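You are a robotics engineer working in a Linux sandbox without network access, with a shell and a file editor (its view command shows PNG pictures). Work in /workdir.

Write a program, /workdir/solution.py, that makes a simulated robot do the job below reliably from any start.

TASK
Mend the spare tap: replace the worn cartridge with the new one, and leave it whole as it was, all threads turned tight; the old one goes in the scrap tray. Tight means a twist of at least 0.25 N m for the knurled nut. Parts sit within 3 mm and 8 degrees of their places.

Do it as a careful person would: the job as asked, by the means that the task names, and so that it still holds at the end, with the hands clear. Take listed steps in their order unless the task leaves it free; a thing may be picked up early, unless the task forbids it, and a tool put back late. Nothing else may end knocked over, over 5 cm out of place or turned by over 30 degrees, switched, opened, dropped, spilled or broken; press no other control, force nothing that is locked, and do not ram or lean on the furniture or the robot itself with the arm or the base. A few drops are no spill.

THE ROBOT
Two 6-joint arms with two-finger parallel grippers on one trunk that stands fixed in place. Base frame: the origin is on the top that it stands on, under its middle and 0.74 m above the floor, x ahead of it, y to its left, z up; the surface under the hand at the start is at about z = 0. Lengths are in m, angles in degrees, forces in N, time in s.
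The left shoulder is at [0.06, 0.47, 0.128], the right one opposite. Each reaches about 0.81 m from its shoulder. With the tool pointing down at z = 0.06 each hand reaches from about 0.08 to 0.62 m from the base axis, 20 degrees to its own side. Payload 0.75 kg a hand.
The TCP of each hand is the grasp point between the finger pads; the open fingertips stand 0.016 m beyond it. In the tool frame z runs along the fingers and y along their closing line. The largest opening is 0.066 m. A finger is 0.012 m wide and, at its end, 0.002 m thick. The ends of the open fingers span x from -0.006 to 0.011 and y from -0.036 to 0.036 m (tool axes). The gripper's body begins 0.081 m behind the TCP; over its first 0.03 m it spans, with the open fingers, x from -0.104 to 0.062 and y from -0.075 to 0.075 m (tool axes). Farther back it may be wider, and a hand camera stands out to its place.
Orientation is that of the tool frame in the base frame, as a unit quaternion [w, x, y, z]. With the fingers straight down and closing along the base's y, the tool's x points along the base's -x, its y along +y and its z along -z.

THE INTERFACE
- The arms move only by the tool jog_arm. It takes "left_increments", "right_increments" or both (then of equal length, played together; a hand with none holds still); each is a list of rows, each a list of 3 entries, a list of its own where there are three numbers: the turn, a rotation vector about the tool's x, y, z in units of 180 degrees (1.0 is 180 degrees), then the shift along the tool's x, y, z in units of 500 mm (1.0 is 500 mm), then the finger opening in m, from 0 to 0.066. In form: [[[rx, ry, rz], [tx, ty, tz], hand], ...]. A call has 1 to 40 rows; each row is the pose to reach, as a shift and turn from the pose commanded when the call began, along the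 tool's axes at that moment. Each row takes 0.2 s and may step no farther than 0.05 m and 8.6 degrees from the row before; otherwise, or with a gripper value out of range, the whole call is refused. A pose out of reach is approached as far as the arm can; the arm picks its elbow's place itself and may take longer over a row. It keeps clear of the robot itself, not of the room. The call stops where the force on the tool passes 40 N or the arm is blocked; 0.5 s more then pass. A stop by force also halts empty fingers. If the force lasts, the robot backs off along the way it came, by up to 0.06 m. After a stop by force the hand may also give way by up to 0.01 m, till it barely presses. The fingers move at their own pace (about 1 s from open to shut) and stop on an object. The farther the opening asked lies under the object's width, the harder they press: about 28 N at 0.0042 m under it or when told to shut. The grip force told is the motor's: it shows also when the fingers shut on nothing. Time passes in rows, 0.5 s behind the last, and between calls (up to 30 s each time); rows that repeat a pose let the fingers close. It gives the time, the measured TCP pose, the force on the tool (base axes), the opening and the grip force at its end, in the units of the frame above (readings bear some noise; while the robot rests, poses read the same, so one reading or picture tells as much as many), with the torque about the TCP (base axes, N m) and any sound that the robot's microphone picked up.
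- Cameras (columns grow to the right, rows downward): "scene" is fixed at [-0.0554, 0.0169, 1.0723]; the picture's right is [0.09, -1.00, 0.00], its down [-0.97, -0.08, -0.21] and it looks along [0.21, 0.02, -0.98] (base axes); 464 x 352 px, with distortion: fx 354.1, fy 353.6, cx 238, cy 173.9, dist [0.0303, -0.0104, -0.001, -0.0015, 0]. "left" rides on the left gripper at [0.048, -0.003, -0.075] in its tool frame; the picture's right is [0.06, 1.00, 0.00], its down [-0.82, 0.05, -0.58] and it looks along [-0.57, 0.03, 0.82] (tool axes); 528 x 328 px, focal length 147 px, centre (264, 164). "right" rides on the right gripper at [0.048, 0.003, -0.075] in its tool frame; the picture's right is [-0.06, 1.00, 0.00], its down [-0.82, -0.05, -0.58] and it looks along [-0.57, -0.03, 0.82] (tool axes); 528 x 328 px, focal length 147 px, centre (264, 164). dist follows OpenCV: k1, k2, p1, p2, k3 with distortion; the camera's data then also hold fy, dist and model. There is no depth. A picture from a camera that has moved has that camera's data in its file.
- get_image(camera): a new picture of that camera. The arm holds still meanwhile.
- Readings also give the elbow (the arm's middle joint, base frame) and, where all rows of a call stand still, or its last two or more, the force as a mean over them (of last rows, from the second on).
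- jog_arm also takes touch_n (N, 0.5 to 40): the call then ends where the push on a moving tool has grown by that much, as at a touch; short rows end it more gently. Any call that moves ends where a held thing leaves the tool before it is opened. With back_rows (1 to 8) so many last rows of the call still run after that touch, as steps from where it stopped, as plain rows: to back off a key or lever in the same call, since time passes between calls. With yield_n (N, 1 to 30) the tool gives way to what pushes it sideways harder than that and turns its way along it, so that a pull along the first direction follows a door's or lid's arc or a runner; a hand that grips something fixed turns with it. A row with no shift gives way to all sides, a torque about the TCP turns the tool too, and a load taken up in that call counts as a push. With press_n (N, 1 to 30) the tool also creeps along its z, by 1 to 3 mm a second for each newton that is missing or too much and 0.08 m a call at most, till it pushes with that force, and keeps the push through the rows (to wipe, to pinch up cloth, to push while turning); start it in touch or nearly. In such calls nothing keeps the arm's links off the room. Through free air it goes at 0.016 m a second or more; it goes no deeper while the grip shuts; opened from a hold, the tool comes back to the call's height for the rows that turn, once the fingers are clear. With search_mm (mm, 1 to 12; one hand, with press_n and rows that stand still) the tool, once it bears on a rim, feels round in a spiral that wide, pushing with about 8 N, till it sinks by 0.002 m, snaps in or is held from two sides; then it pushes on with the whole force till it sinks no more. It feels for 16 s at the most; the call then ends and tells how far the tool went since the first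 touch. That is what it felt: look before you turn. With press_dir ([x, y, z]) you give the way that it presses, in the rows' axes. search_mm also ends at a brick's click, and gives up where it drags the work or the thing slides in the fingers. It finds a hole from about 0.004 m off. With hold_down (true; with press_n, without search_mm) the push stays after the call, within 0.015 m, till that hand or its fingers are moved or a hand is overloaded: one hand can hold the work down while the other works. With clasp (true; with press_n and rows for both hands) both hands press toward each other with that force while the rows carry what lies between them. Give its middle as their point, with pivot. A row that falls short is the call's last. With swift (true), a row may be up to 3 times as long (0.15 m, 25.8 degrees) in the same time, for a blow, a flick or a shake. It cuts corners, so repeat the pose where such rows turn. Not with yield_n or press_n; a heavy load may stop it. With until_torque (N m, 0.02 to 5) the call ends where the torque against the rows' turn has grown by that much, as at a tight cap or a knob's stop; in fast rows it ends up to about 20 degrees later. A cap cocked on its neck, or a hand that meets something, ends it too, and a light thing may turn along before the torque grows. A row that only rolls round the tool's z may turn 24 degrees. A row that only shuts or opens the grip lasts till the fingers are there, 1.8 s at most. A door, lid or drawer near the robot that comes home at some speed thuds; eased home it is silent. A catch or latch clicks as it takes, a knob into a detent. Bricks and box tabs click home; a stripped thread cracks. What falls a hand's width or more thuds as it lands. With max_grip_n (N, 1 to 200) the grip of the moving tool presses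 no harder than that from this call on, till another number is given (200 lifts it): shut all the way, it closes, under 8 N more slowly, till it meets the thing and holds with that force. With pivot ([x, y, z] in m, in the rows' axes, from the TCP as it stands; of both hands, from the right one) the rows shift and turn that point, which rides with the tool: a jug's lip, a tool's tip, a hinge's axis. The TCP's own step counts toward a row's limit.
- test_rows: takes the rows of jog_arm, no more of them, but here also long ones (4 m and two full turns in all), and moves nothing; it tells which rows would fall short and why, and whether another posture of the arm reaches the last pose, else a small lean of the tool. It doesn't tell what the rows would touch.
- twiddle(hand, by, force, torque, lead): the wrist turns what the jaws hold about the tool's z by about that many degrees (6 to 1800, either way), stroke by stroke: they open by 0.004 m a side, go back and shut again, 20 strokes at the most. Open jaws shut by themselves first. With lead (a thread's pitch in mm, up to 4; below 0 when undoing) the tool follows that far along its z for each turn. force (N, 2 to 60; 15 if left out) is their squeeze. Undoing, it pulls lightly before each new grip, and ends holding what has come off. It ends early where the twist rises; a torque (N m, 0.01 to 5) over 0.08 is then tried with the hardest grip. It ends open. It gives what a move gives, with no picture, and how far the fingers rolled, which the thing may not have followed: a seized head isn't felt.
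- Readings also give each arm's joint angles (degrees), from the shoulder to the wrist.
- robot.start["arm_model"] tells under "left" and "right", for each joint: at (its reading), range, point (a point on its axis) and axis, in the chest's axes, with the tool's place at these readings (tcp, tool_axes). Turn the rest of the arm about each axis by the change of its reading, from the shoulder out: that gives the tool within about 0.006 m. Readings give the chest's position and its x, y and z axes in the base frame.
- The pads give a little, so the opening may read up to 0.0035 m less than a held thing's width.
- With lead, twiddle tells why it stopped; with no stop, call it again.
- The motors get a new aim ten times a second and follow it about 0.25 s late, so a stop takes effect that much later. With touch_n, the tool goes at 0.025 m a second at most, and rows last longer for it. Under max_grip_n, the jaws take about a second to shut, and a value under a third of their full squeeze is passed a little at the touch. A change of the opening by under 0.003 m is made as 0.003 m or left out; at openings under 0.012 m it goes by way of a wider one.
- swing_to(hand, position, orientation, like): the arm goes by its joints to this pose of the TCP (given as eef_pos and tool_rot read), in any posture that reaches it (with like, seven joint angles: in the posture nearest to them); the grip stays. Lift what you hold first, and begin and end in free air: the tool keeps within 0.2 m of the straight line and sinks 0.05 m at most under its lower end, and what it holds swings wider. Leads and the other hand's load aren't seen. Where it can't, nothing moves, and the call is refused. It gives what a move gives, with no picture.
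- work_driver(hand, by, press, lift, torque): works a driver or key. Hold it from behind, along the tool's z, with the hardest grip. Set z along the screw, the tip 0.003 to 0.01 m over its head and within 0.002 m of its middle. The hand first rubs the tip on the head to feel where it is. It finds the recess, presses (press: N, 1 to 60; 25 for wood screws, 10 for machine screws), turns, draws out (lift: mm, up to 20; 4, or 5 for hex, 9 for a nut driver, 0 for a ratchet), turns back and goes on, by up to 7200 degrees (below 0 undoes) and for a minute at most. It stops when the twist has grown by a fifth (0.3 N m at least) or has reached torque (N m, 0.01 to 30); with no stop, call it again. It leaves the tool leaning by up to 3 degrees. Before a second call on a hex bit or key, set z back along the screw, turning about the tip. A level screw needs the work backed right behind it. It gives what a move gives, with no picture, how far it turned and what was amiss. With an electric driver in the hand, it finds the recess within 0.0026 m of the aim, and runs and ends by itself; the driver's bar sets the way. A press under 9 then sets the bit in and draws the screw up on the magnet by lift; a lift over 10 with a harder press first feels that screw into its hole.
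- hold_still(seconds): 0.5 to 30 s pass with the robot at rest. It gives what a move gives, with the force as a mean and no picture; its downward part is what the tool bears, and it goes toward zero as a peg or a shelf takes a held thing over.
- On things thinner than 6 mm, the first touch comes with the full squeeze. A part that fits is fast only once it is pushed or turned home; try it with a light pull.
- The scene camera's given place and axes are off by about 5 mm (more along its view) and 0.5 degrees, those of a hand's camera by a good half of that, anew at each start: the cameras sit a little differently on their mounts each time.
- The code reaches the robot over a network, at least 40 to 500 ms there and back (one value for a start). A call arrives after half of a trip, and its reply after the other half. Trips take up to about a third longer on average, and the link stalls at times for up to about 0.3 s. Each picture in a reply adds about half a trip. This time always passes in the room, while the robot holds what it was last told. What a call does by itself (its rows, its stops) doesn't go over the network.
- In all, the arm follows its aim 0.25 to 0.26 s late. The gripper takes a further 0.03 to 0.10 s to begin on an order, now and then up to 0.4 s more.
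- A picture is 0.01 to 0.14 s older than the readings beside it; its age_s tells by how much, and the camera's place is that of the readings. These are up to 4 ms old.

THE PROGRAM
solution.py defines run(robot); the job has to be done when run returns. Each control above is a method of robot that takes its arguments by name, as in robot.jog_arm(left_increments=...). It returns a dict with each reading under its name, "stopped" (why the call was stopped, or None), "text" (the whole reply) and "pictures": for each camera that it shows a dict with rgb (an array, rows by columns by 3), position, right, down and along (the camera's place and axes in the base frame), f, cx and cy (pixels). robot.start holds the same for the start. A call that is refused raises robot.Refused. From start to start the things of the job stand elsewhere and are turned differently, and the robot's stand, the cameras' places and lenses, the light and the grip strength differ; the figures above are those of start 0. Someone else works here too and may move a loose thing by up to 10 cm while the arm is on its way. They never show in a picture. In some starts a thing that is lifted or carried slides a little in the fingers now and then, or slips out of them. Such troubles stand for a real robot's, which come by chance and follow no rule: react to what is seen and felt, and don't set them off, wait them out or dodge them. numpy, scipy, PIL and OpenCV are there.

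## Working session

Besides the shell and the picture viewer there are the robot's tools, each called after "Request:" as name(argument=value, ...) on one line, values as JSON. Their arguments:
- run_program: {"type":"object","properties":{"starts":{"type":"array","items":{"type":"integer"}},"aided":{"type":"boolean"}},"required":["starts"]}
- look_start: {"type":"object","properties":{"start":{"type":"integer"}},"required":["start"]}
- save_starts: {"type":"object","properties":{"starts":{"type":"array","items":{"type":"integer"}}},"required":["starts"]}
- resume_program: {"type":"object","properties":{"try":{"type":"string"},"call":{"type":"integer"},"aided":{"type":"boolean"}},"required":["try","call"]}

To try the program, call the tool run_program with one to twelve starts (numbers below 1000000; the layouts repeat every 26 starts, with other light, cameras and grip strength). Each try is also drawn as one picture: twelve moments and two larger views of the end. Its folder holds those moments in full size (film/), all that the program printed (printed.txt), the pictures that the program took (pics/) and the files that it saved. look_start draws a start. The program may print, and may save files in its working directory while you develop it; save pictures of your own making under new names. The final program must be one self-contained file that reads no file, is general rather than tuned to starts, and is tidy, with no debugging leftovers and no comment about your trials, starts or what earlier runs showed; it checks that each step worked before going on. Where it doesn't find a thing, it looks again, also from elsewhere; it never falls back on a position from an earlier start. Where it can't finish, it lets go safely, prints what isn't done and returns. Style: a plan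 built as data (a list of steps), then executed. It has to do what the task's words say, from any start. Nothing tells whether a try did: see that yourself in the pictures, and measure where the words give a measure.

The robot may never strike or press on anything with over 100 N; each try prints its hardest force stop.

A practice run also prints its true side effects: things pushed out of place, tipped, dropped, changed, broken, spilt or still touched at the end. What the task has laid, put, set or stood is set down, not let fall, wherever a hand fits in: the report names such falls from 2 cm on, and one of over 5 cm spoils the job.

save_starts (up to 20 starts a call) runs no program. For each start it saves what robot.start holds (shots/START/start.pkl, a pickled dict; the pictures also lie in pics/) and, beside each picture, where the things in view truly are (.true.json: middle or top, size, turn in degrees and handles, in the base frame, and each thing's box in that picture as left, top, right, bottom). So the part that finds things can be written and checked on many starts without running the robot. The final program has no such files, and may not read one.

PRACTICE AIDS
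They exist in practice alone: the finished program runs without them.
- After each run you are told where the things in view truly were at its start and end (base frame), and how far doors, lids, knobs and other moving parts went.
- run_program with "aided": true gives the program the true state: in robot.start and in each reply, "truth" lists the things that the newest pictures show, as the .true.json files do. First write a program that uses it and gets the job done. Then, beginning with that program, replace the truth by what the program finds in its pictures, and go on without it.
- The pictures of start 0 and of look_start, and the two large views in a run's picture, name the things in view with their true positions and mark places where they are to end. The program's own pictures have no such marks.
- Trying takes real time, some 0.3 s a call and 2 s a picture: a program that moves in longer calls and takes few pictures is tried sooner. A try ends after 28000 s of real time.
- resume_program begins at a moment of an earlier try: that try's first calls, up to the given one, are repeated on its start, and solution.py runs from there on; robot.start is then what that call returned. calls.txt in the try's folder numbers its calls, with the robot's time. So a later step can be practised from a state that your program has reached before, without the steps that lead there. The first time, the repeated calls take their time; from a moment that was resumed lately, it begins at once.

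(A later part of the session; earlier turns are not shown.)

View /workdir/tmp/scenes1.png

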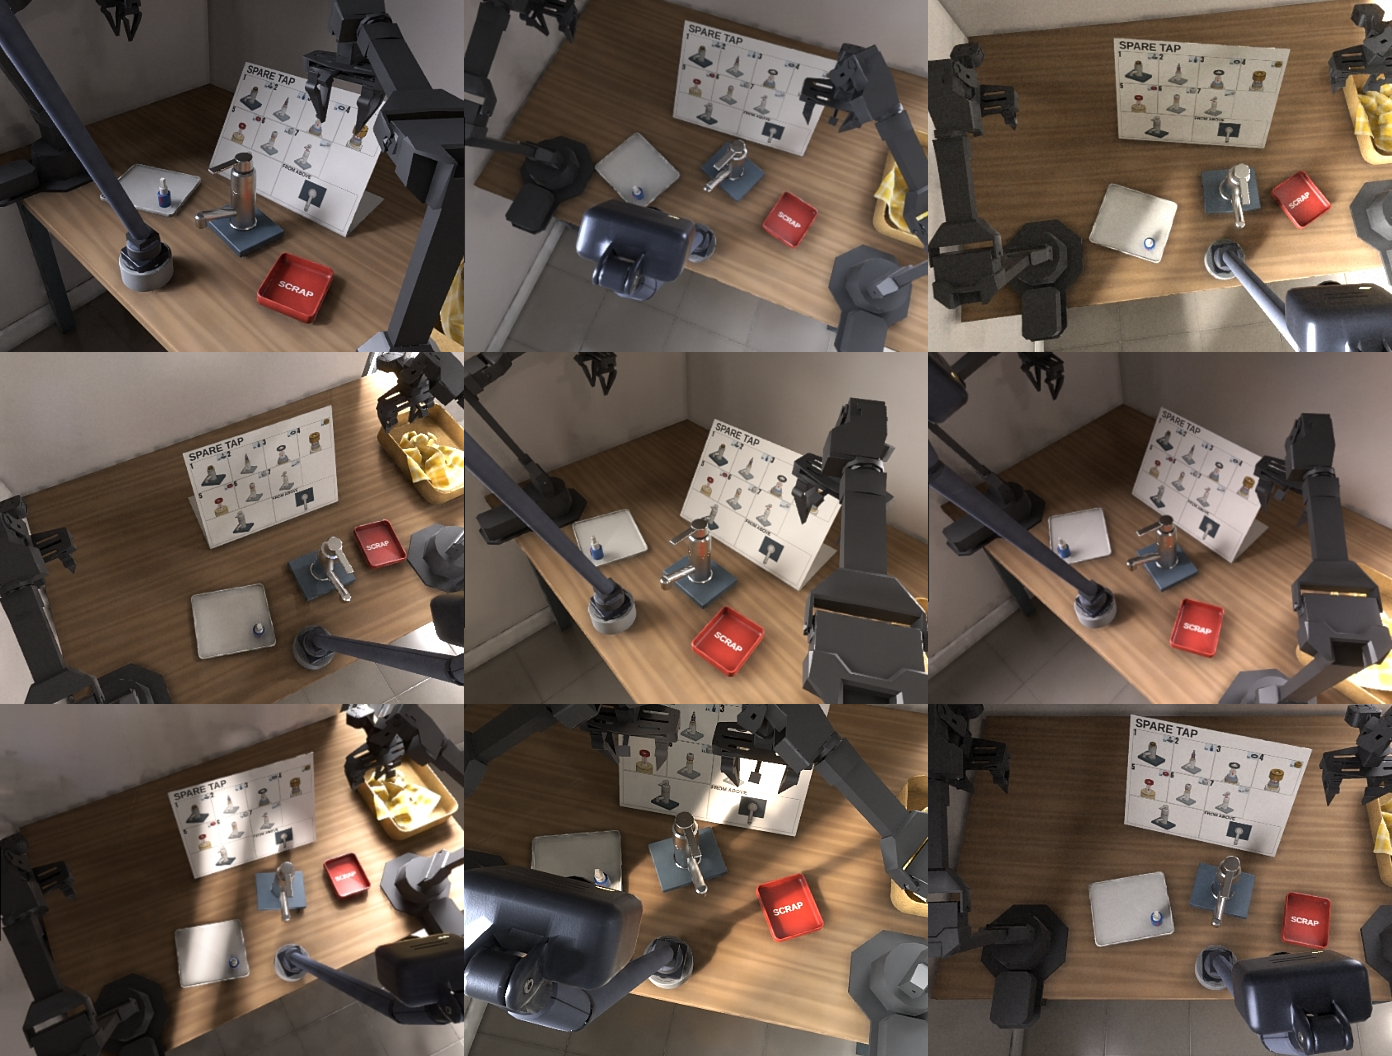

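View /workdir/tmp/scenes2.png

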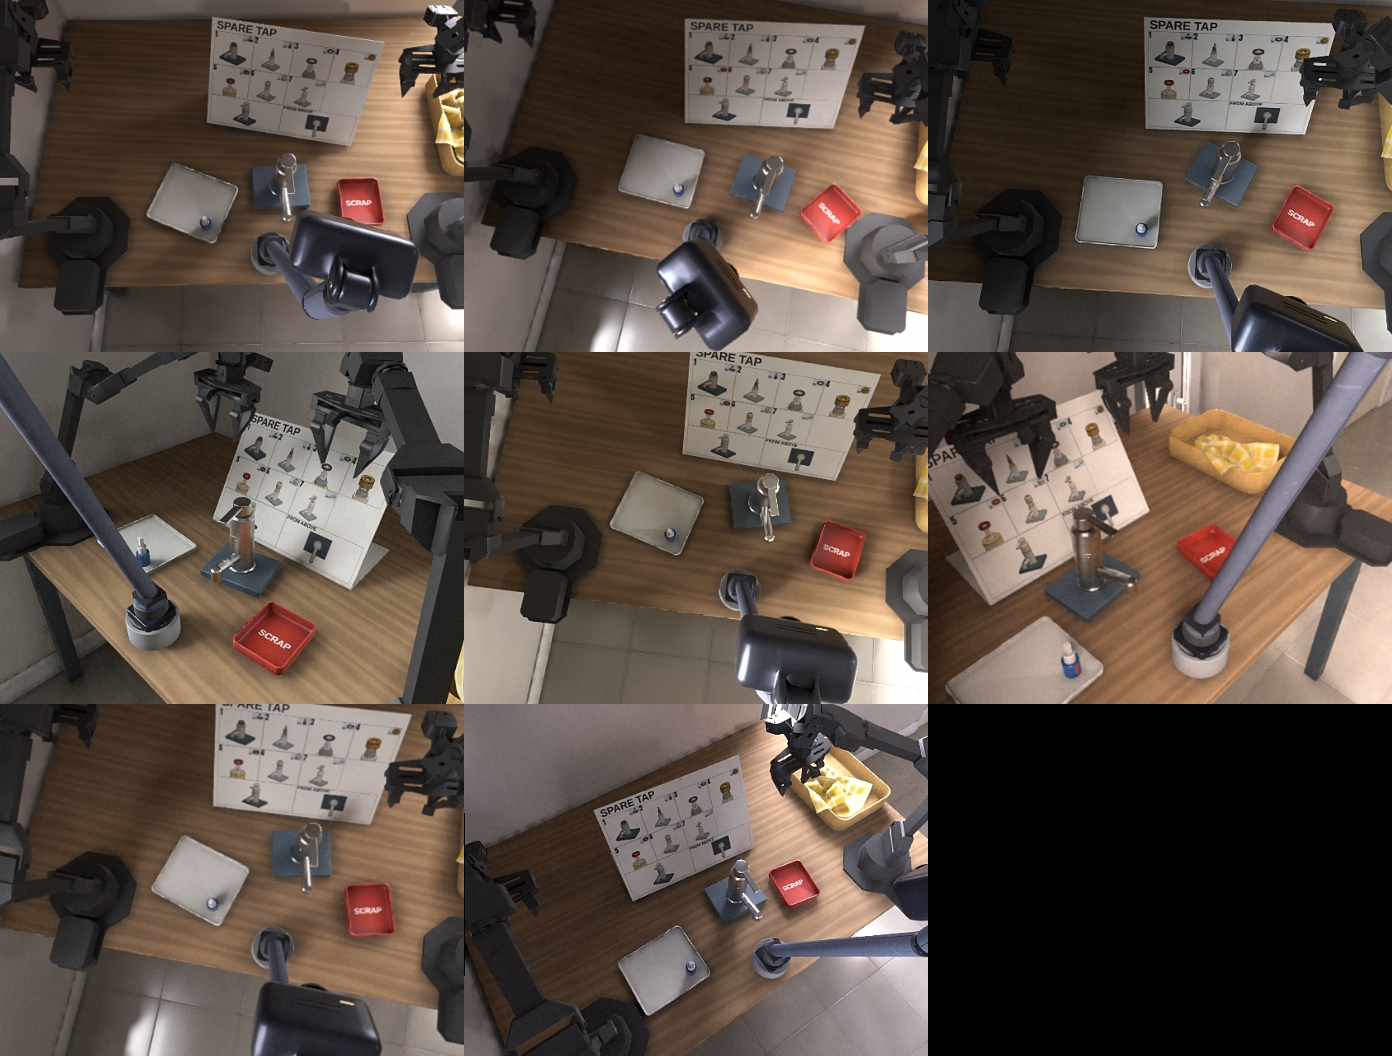

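```bash
cd /workdir; python3 -c "
from PIL import Image
W=Image.new('RGB',(528*3,328*3))
k=0
for s,c in [(2,'left'),(2,'right'),(4,'left'),(5,'left'),(5,'right'),(16,'left'),(16,'right'),(23,'left'),(23,'right')]:
    W.paste(Image.open(f'shots/{s}/pics/000_{c}.png'),((k%3)*528,(k//3)*328));k+=1
W.save('tmp/hands.png')
a=Image.open('shots/9/pics/000_scene.png').crop((130,50,400,270)).resize((1080,880),Image.LANCZOS);a.save('tmp/a.png')
"
```

```text
(no output)
```

View /workdir/tmp/hands.png

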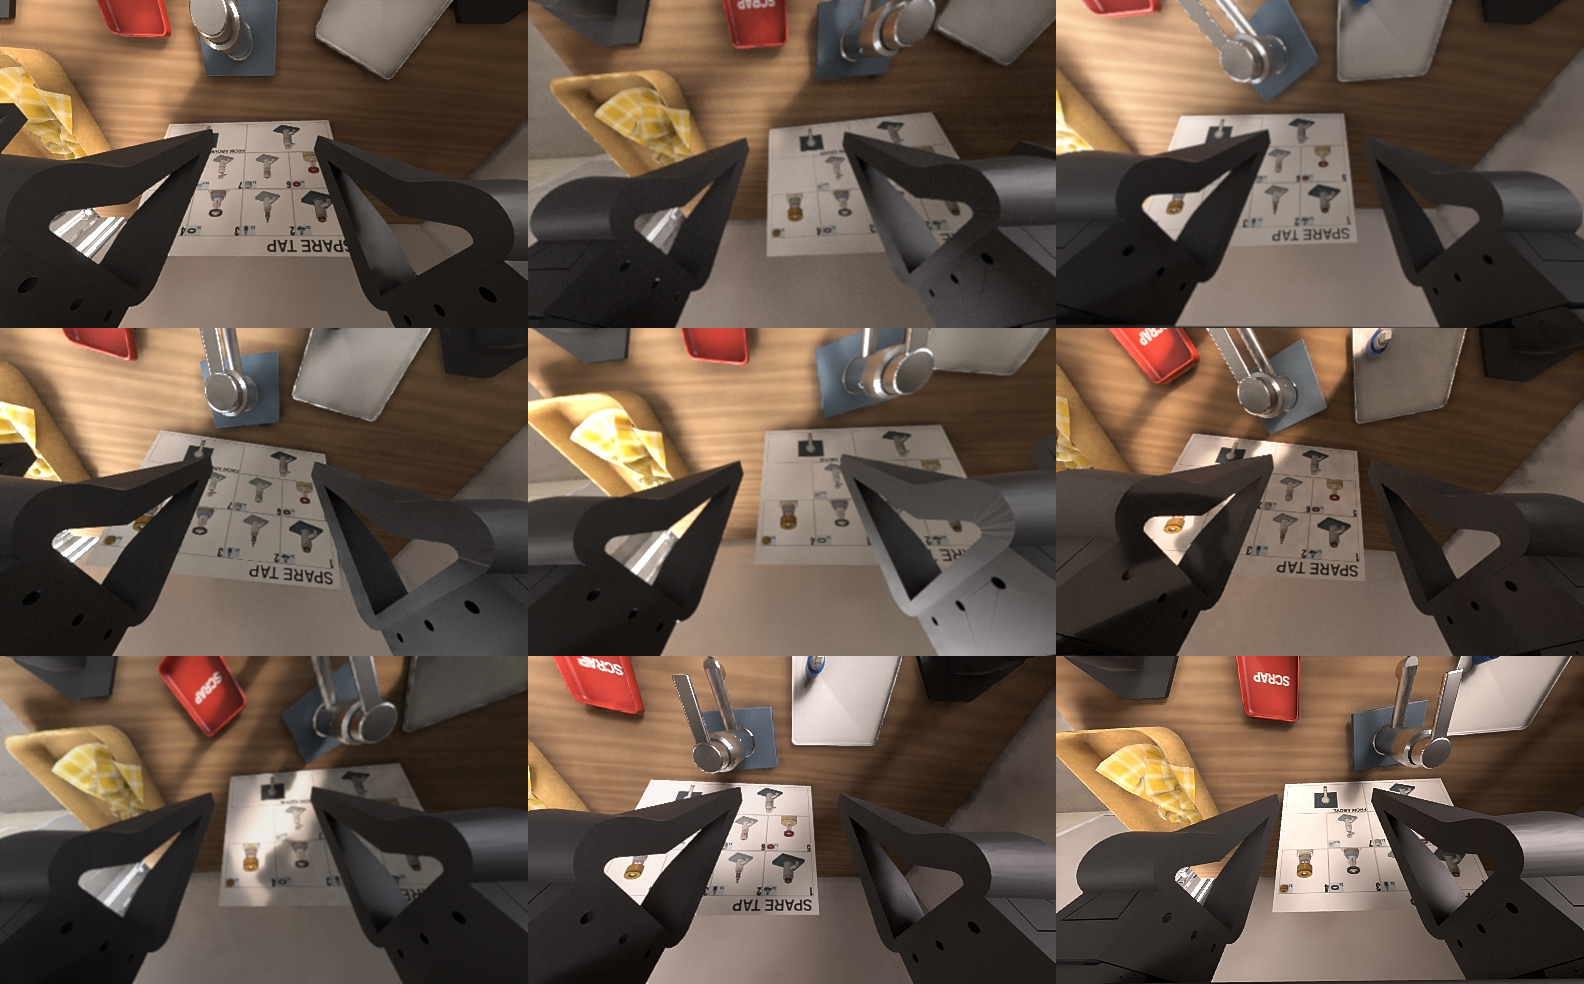

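View /workdir/tmp/a.png

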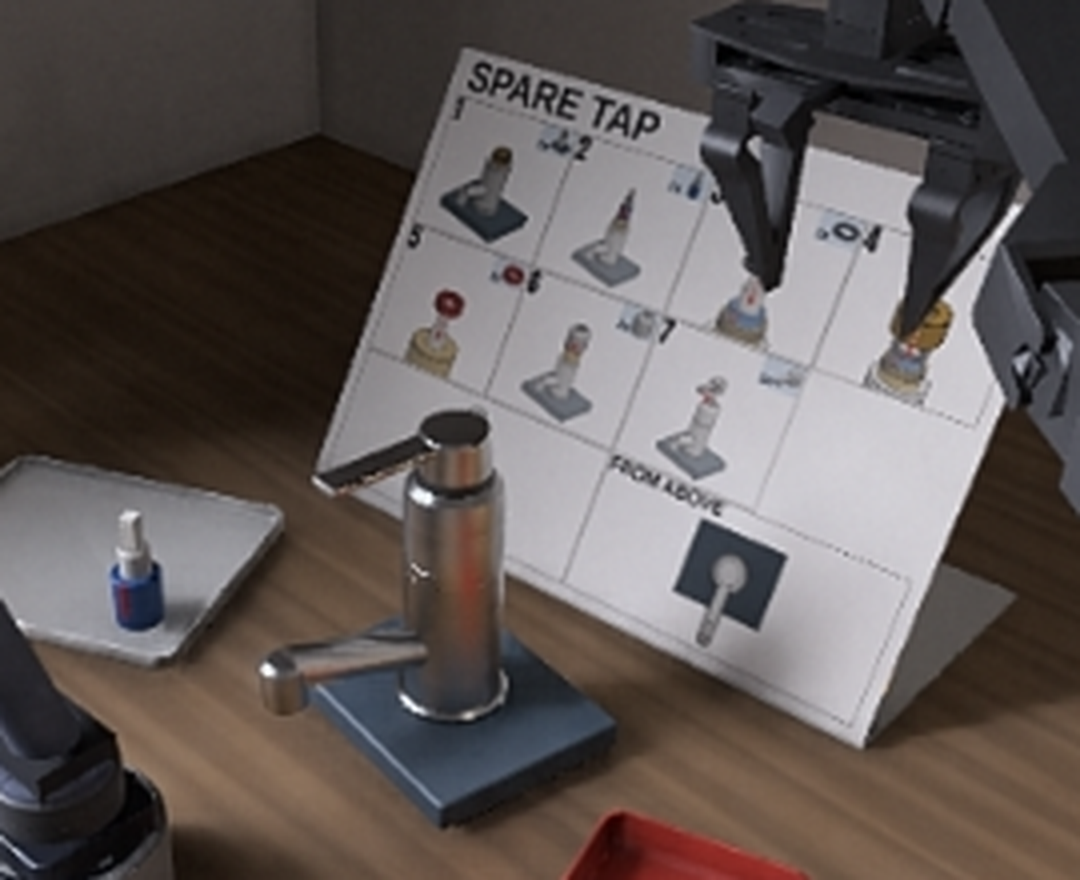

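```bash
cd /workdir; mkdir -p dev; cat > dev/lib0.py <<'EOF'
import math, time, json, pickle
import numpy as np
from scipy.spatial.transform import Rotation as Rot
from PIL import Image

DOWN = np.array([[-1., 0, 0], [0, 1, 0], [0, 0, -1]])
def qmat(q): return Rot.from_quat([q[1], q[2], q[3], q[0]]).as_matrix()
def rz(d): return Rot.from_euler('z', d, degrees=True).as_matrix()
def ry(d): return Rot.from_euler('y', d, degrees=True).as_matrix()
def rx(d): return Rot.from_euler('x', d, degrees=True).as_matrix()
def down(yaw=0, pitch=0): return rz(yaw) @ ry(-pitch) @ DOWN

class Bot:
    def __init__(s, robot):
        s.r = robot; s.last = robot.start; s.open = {'left': robot.start.get('left_width', .066), 'right': robot.start.get('right_width', .066)}
        s.open = {k: min(.066, v) for k, v in s.open.items()}
        s.log = []
    def pose(s, h):
        return np.array(s.last[h + '_eef_pos']), qmat(s.last[h + '_tool_rot'])
    def take(s, r, verbose=False):
        s.last = {**s.last, **r}
        if verbose: print(r['text'])
        return r
    def brief(s, h, tag=''):
        p, R = s.pose(h); L = s.last
        e = Rot.from_matrix(R @ DOWN.T).as_euler('xyz', degrees=True)
        print(tag, 't=%.1f' % L['clock'], h, np.round(p * 1000, 1), np.round(e, 1), 'F', L[h + '_force'], 'T', L[h + '_ft_torque'], 'w', L[h + '_width'], 'g', L[h + '_grip_force'], 'stop', L.get('stopped'))
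    def rel(s, h, dp, dR=None, w=None, step=.04, astep=7, hold=0, n=None, verbose=False, **kw):
        p, R = s.pose(h)
        if w is not None: s.open[h] = w
        t = R.T @ np.asarray(dp, float)
        rv = np.zeros(3) if dR is None else Rot.from_matrix(R.T @ dR @ R).as_rotvec()
        if n is None: n = max(1, math.ceil(np.linalg.norm(t) / step), math.ceil(np.degrees(np.linalg.norm(rv)) / astep))
        rows = [[list(rv * (i / n) / math.pi), list(t * (i / n) / .5), s.open[h]] for i in range(1, n + 1)]
        rows += [rows[-1]] * hold
        return s.take(s.r.jog_arm(**{h + '_increments': rows}, **kw), verbose)
    def go(s, h, pos, R=None, **kw):
        p, R0 = s.pose(h)
        return s.rel(h, np.asarray(pos) - p, None if R is None else R @ R0.T, **kw)
    def pic(s, cam, name):
        r = s.r.get_image(camera=cam)
        P = r['pictures'][cam]
        d = {'pic': P, 'read': {k: v for k, v in {**s.last, **r}.items() if k not in ('pictures', 'arm_model')}}
        pickle.dump(d, open(name + '.pkl', 'wb'))
        Image.fromarray(P['rgb']).save(name + '.png')
        return r
EOF
cat > dev/e1.py <<'EOF'
def run(robot):
    b = Bot(robot)
    h = 'right'
    b.go(h, [0.29, -0.20, 0.33], down(0, 50), verbose=True)
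    print(list(b.last.keys()))
    k = 0
    for z, x in ((0.24, 0.425), (0.16, 0.385)):
        ys = (-0.13, -0.03, 0.07, 0.17) if z > 0.2 else (0.17, 0.07, -0.03, -0.13)
        for y in ys:
            b.go(h, [x, y, z], down(0, 50)); b.brief(h)
            r = b.pic(h, 'leaf%d' % k); k += 1
    print(r['text'])
    b.go(h, [0.3, -0.15, 0.3], down(0, 0)); b.brief(h)
EOF
cat dev/lib0.py dev/e1.py > solution.py
```

```text
(no output)
```

Request:
run_program(starts=[0], aided=true)

```text
start 0: the program ran to its end; ended at 21 s after 18 calls; force stops 0; side effects: none; picture: runs/004_start0/film.png
truly, at the start (base frame, m): spare tap middle [0.225, -0.034, 0.067], turned -106.0 degrees; new cartridge middle [0.124, 0.138, 0.041], turned -79.0 degrees; mixer handle middle [0.224, -0.034, 0.177], turned -106.0 degrees; dome cover middle [0.254, -0.043, 0.139], turned -106.0 degrees; scrap tray top [0.131, -0.227, 0.004], turned -89.0 degrees; scrap tray middle [0.131, -0.227, 0.013], turned -89.0 degrees; leaflet middle [0.457, 0.027, 0.133], turned -86.0 degrees; parts tray middle [0.157, 0.206, 0.006], turned -79.0 degrees
truly, at the end (base frame, m): spare tap middle [0.225, -0.034, 0.067], turned -106.0 degrees; new cartridge middle [0.124, 0.138, 0.041], turned -79.0 degrees; mixer handle middle [0.224, -0.034, 0.177], turned -106.0 degrees; dome cover middle [0.254, -0.043, 0.139], turned -106.0 degrees; scrap tray top [0.131, -0.227, 0.004], turned -89.0 degrees; leaflet middle [0.457, 0.027, 0.133], turned -86.0 degrees; scrap tray middle [0.131, -0.227, 0.013], turned -89.0 degrees; parts tray middle [0.157, 0.206, 0.006], turned -79.0 degrees
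clock: 2.3
left_eef_pos: [0.3008, 0.4706, 0.3247]
left_tool_rot: [-0.006, 0.0, 1.0, -0.001]
left_force: [-0.5, 0.0, -0.7]
left_ft_torque: [-0.04, -0.07, 0.01]
left_width: 0.066
left_grip_force: 0.2
left_joint angles: [-0.2, -19.1, 0.0, 90.9, 0.1, 108.9, -0.2]
left_elbow: [0.0181, 0.4698, 0.4309]
right_eef_pos: [0.2889, -0.1979, 0.3287]
right_tool_rot: [0.419, -0.001, 0.908, -0.004]
right_force: [1.0, 3.3, 2.2]
right_ft_torque: [-0.04, 0.07, -0.05]
right_width: 0.066
right_grip_force: 0.0
right_joint angles: [74.2, -14.1, 0.0, 99.4, -47.8, 81.5, 75.7]
right_elbow: [0.0561, -0.4849, 0.434]
right joints allow a turn about the tool's z of: [90.0, -250.0]
chest position: [0.0001, 0.0, 0.128]
chest axes: [[1.0, 0.0, 0.0], [0.0, 1.0, 0.0], [0.0, 0.0, 1.0]]
['stopped', 'text', 'clock', 'left_eef_pos', 'left_tool_rot', 'left_force', 'left_ft_torque', 'left_width', 'left_grip_force', 'left_joint angles', 'left_elbow', 'right_eef_pos', 'right_tool_rot', 'right_force', 'right_ft_torque', 'right_width', 'right_grip_force', 'right_joint angles', 'right_elbow', 'chest position', 'chest axes', 'truth', 'pictures', 'arm_model', "right joints allow a turn about the tool's z of"]
 t=4.2 right [ 423.1 -135.2  240.7] [  0.  -50.1   0. ] F [-2.4, -3.9, -0.6] T [-0.05, 0.08, -0.08] w 0.066 g 0.1 stop None
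 t=6.2 right [427.9 -25.8 241.4] [  0.1 -50.3   0.1] F [-2.6, -5.1, -1.8] T [0.0, -0.03, 0.01] w 0.066 g 0.1 stop None
 t=8.2 right [425.9  42.7 242.1] [ -0.1 -50.4   0.2] F [-1.7, -5.2, -1.5] T [0.04, -0.08, 0.04] w 0.066 g 0.0 stop None
 t=9.9 right [425.9  42.8 241.6] [ -0.1 -50.3   0.2] F [-2.5, -5.0, -0.9] T [0.05, -0.03, 0.0] w 0.066 g 0.0 stop None
 t=11.5 right [426.4  44.4 239. ] [  0.2 -50.3  -0.1] F [-1.1, -4.0, -1.1] T [0.05, -0.05, 0.03] w 0.066 g 0.1 stop None
 t=13.5 right [383.8  72.  154.4] [ -0.4 -49.7   0.3] F [0.8, 6.4, 0.7] T [-0.05, 0.08, -0.06] w 0.066 g 0.0 stop None
 t=15.6 right [386.4 -29.  154.7] [ -1.  -49.6   0.4] F [1.9, 5.7, 0.7] T [-0.02, 0.06, -0.03] w 0.066 g 0.0 stop None
 t=17.6 right [ 385.6 -129.3  163.4] [  0.8 -50.1  -0.6] F [2.1, 4.2, -0.7] T [-0.02, 0.01, -0.08] w 0.066 g 0.0 stop None
taken
 t=20.6 right [ 296.1 -157.6  303.2] [ 0.7 -1.   0.2] F [-3.2, -3.3, -2.9] T [-0.01, -0.05, -0.02] w 0.066 g 0.0 stop None
```

```bash
cd /workdir; ls -R runs/004_start0 | head -80; cat runs/004_start0/calls.txt; cd runs/004_start0; python3 -c "
from PIL import Image
import glob
W=Image.new('RGB',(528*3,328*3))
for k in range(8):
    f=glob.glob('**/leaf%d.png'%k,recursive=True)[0]
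    W.paste(Image.open(f).rotate(180),((k%3)*528,(k//3)*328))
W.save('../../tmp/a.png')
"
```

```text
runs/004_start0:
calls.txt
film
film.png
leaf0.pkl
leaf0.png
leaf1.pkl
leaf1.png
leaf2.pkl
leaf2.png
leaf3.pkl
leaf3.png
leaf4.pkl
leaf4.png
leaf5.pkl
leaf5.png
leaf6.pkl
leaf6.png
leaf7.pkl
leaf7.png
pics
printed.txt
solution.py

runs/004_start0/film:
00_0s.png
01_0s.png
02_6s.png
03_6s.png
04_6s.png
05_11s.png
06_11s.png
07_18s.png
08_18s.png
09_18s.png
10_21s.png
11_21s.png

runs/004_start0/pics:
000_left.json
000_left.png
000_right.json
000_right.png
000_scene.json
000_scene.png
003_right.json
003_right.png
006_right.json
006_right.png
008_right.json
008_right.png
010_right.json
010_right.png
013_right.json
013_right.png
015_right.json
015_right.png
017_right.json
017_right.png
020_right.json
020_right.png
1 2.3 s jog_arm
2 4.2 s jog_arm
3 4.5 s get_image
4 6.2 s jog_arm
5 6.5 s get_image
6 8.2 s jog_arm
7 8.6 s get_image
8 9.9 s jog_arm
9 10.2 s get_image
10 11.5 s jog_arm
11 11.8 s get_image
12 13.5 s jog_arm
13 13.8 s get_image
14 15.6 s jog_arm
15 15.9 s get_image
16 17.6 s jog_arm
17 17.9 s get_image
18 20.6 s jog_arm
```

View /workdir/tmp/a.png

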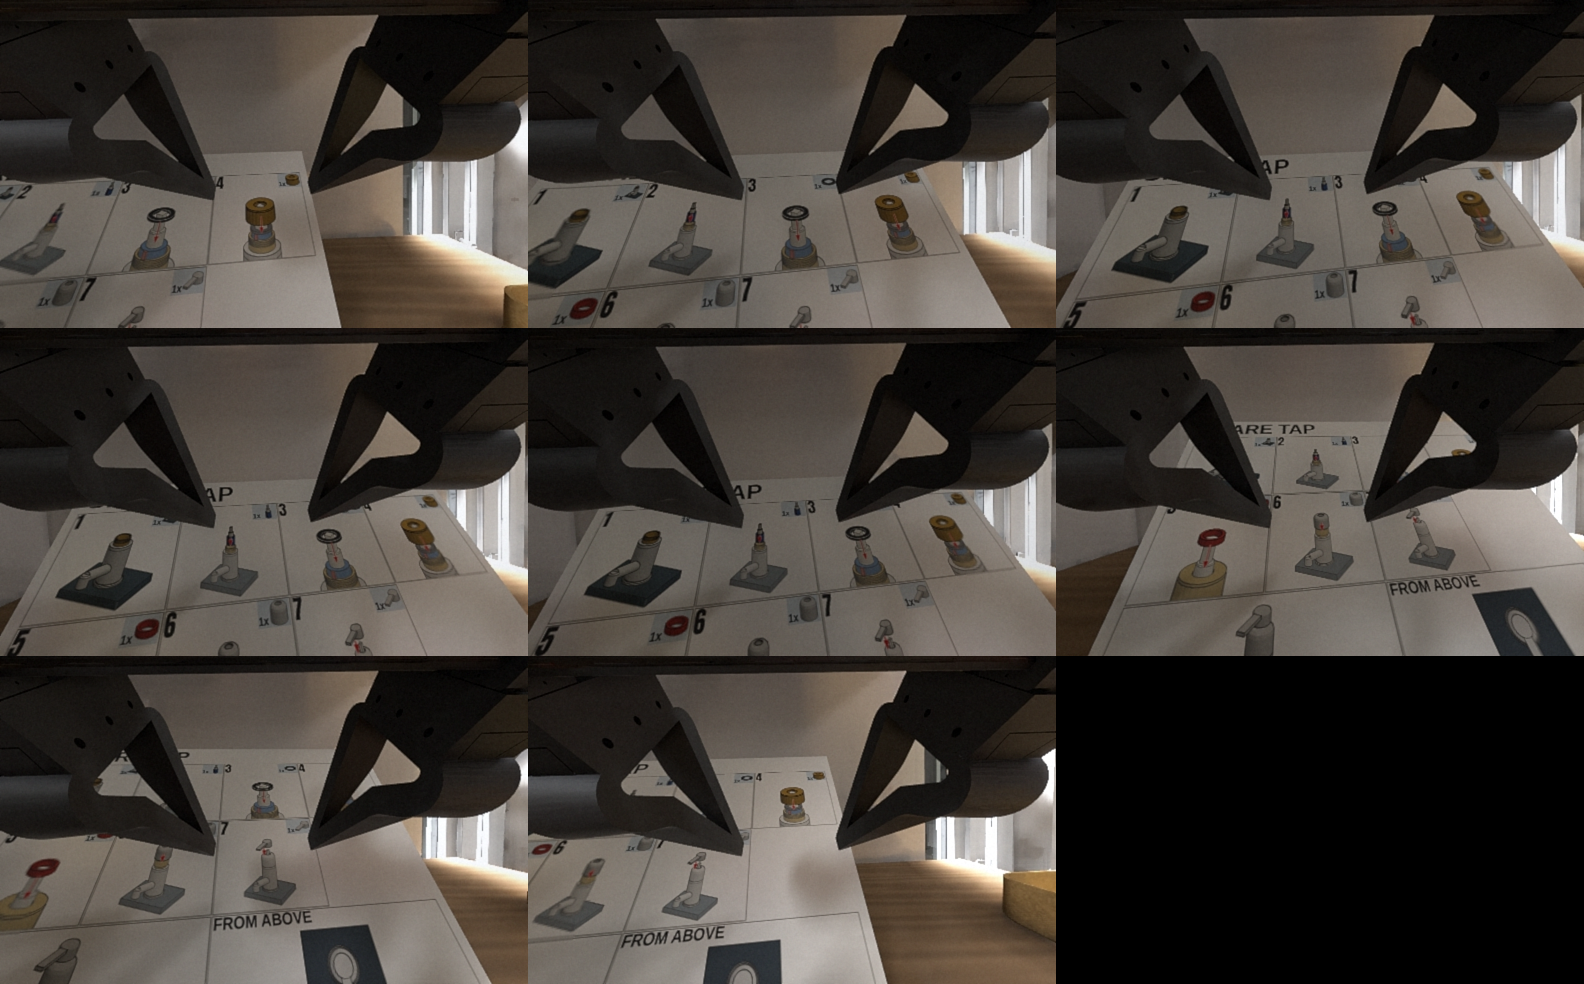

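View /workdir/runs/004_start0/film.png

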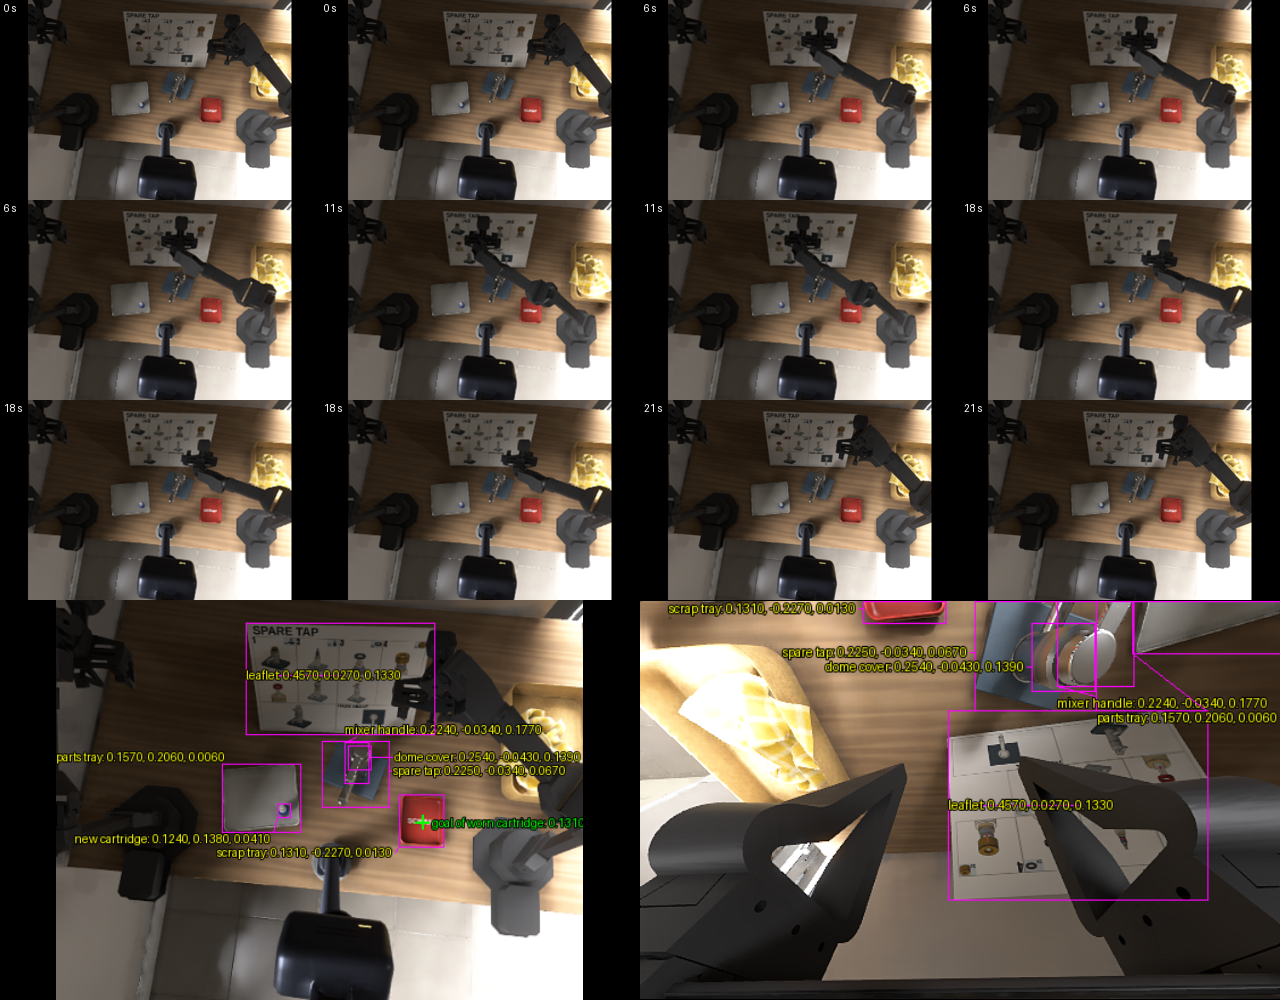

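```bash
cd /workdir/runs/004_start0; python3 -c "
from PIL import Image, ImageEnhance
W=Image.new('RGB',(1600,1100))
def c(k,box,pos,s=4):
    im=Image.open('leaf%d.png'%k).rotate(180).crop(box)
    im=ImageEnhance.Brightness(im).enhance(1.8).resize((im.width*s,im.height*s),Image.LANCZOS)
    W.paste(im,pos)
c(0,(110,165,320,280),(0,0),5)
c(3,(50,170,290,290),(0,580),4)
c(5,(70,160,220,280),(1000,600),4)
c(5,(210,160,440,270),(1060,0),3)
W.save('../../tmp/a.png')
"
```

```text
(no output)
```

View /workdir/tmp/a.png

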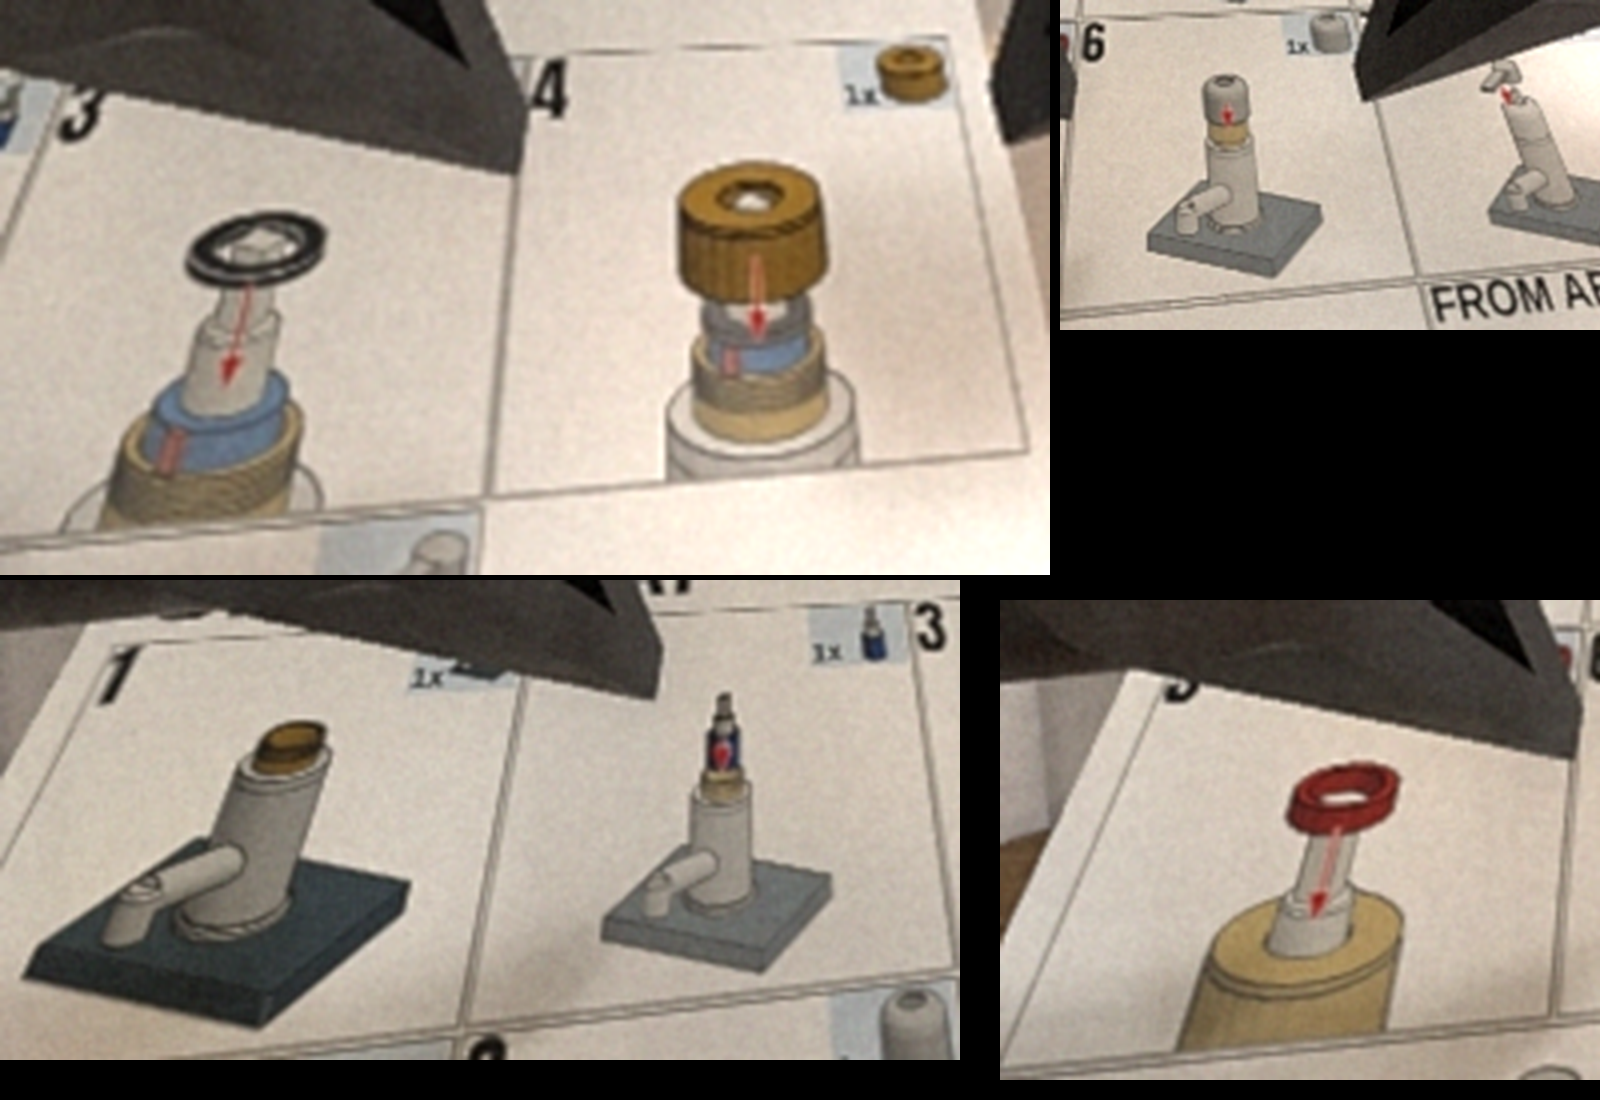

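```bash
cd /workdir; cat > dev/e2.py <<'EOF'
def run(robot):
    b = Bot(robot)
    h = 'right'
    T = {t['name']: t for t in robot.start['truth']} if isinstance(robot.start['truth'], list) else None
    print(robot.start['truth'])
    ax = np.array([0.254, -0.043, 0])
    b.go(h, ax + [0, 0, 0.25], down(-16)); b.brief(h)
    b.pic(h, 'p0')
    for k in range(2):
        b.take(robot.hold_still(seconds=1)); b.brief(h, 'hold')
    for axis in range(3):
        for d in [1]*8 + [-1]*14 + [1]*6:
            v = np.zeros(3); v[axis] = d * 0.001
            b.rel(h, v); b.brief(h, 'ax%d %+d' % (axis, d))
    k = 1
    for yaw, off in ((-16, [0.03, 0, .23]), (-16, [0, 0, .22]), (-16, [0.06, 0, .23]), (40, [0, 0, .22]), (74, [0, 0, .22]), (120, [0, 0, .22]), (164, [0, 0, .22]), (90, [0, 0, .22]), (0, [0, 0, .22]), (-60, [0, 0, .22])):
        b.go(h, ax + off, down(yaw)); b.brief(h)
        print(b.last['right_joint angles'])
        r = b.pic(h, 'p%d' % k); k += 1
    print(r['text'], r.keys())
EOF
cat dev/lib0.py dev/e2.py > solution.py
```

```text
(no output)
```

Request:
run_program(starts=[0], aided=true)

```text
start 0: the program ran to its end; ended at 121 s after 108 calls; force stops 0; side effects: none; picture: runs/005_start0/film.png
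truly, at the start (base frame, m): spare tap middle [0.225, -0.034, 0.067], turned -106.0 degrees; new cartridge middle [0.124, 0.138, 0.041], turned -79.0 degrees; mixer handle middle [0.224, -0.034, 0.177], turned -106.0 degrees; dome cover middle [0.254, -0.043, 0.139], turned -106.0 degrees; scrap tray top [0.131, -0.227, 0.004], turned -89.0 degrees; scrap tray middle [0.131, -0.227, 0.013], turned -89.0 degrees; leaflet middle [0.457, 0.027, 0.133], turned -86.0 degrees; parts tray middle [0.157, 0.206, 0.006], turned -79.0 degrees
truly, at the end (base frame, m): spare tap middle [0.225, -0.034, 0.067], turned -106.0 degrees; new cartridge middle [0.124, 0.138, 0.041], turned -79.0 degrees; mixer handle middle [0.224, -0.034, 0.177], turned -106.0 degrees; dome cover middle [0.254, -0.043, 0.139], turned -106.0 degrees; scrap tray top [0.131, -0.227, 0.004], turned -89.0 degrees; leaflet middle [0.457, 0.027, 0.133], turned -86.0 degrees; scrap tray middle [0.131, -0.227, 0.013], turned -89.0 degrees; parts tray middle [0.157, 0.206, 0.006], turned -79.0 degrees
07, 0.02] w 0.066 g 0.0 stop None
ax2 +1 t=88.2 right [255.1 -41.4 239.9] [ -0.6  -0.3 -15.9] F [1.7, 2.5, 0.9] T [0.06, -0.03, 0.02] w 0.066 g 0.1 stop None
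ax2 +1 t=89.3 right [254.9 -41.7 240. ] [ -0.8  -0.3 -15.9] F [-0.6, -1.1, -2.0] T [0.11, -0.03, 0.01] w 0.066 g 0.2 stop None
ax2 +1 t=90.3 right [254.4 -42.6 240.1] [ -1.   -0.3 -15.9] F [-0.2, -2.2, -2.3] T [0.07, -0.05, 0.01] w 0.066 g 0.0 stop None
ax2 +1 t=91.3 right [254.3 -42.6 242.9] [ -0.9  -0.2 -15.9] F [-1.5, -3.2, -2.9] T [0.07, -0.06, 0.01] w 0.066 g 0.0 stop None
ax2 +1 t=92.4 right [254.3 -42.9 243.6] [ -0.9  -0.2 -15.9] F [-2.2, -2.5, -2.5] T [0.06, -0.02, 0.02] w 0.066 g 0.0 stop None
ax2 +1 t=93.4 right [254.3 -43.1 244.7] [ -0.8  -0.3 -15.9] F [-2.4, -3.9, -2.3] T [0.09, 0.0, -0.01] w 0.066 g 0.0 stop None
 t=94.6 right [285.2 -45.3 236.3] [ -0.    0.2 -16.6] F [-2.3, -6.2, -2.8] T [-0.08, 0.03, -0.01] w 0.066 g 0.0 stop None
[62.0, 26.8, 0.0, 50.3, 0.2, 103.0, 78.6]
 t=96.2 right [255.4 -37.3 212.6] [ -0.1   0.2 -15.2] F [1.9, 6.5, 3.0] T [-0.03, 0.02, -0.01] w 0.066 g 0.1 stop None
[65.6, 24.3, 0.0, 59.0, 0.3, 96.9, 80.8]
 t=98.2 right [313.2 -47.9 237.4] [  0.8  -0.2 -16.6] F [-4.3, -5.0, -3.5] T [0.07, -0.03, 0.03] w 0.066 g 0.1 stop None
[59.0, 29.5, 0.0, 45.6, -0.1, 104.1, 75.5]
 t=101.5 right [254.3 -39.7 210.4] [-0.7  0.7 39.9] F [2.8, 5.9, 2.7] T [-0.08, 0.03, -0.03] w 0.066 g 0.1 stop None
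[65.8, 24.2, 0.0, 59.5, -0.3, 97.4, 25.8]
 t=104.0 right [252.1 -42.4 220.7] [ 0.1 -0.2 74.5] F [2.2, 7.3, 1.9] T [-0.08, 0.01, 0.03] w 0.066 g 0.1 stop None
[65.7, 22.7, 0.0, 59.9, 0.2, 97.3, -8.7]
 t=106.8 right [253.  -43.4 220.5] [ 1.000e-01 -2.000e-01  1.197e+02] F [2.4, 5.9, 1.7] T [-0.06, -0.01, -0.03] w 0.066 g 0.0 stop None
[65.6, 22.6, 0.0, 60.1, 0.2, 97.3, -54.1]
 t=109.6 right [254.3 -44.8 221. ] [-0.000e+00  1.000e-01  1.638e+02] F [0.5, 0.5, -1.0] T [0.06, -0.03, 0.01] w 0.066 g 0.0 stop None
[65.5, 22.5, 0.0, 60.1, -0.2, 97.3, -98.3]
 t=113.3 right [253.9 -44.5 225. ] [-0.1 -0.2 90.5] F [-2.6, -4.3, -2.0] T [0.02, -0.06, -0.01] w 0.066 g 0.0 stop None
[65.5, 22.5, 0.0, 59.4, -0.1, 97.9, -25.1]
 t=117.3 right [255.5 -42.  224. ] [ 0.7 -0.5 -0. ] F [0.5, 1.1, 1.1] T [-0.06, 0.07, 0.02] w 0.066 g 0.0 stop None
[65.5, 22.6, 0.0, 59.4, -0.1, 97.1, 65.5]
 t=120.5 right [253.1 -43.  220.1] [ -0.1   0.2 -59.9] F [0.3, 2.6, 2.7] T [-0.1, 0.01, 0.01] w 0.066 g 0.0 stop None
[65.6, 22.7, 0.0, 60.0, 0.2, 97.2, 125.5]
taken dict_keys(['stopped', 'text', 'taken', 'truth', 'pictures'])
```

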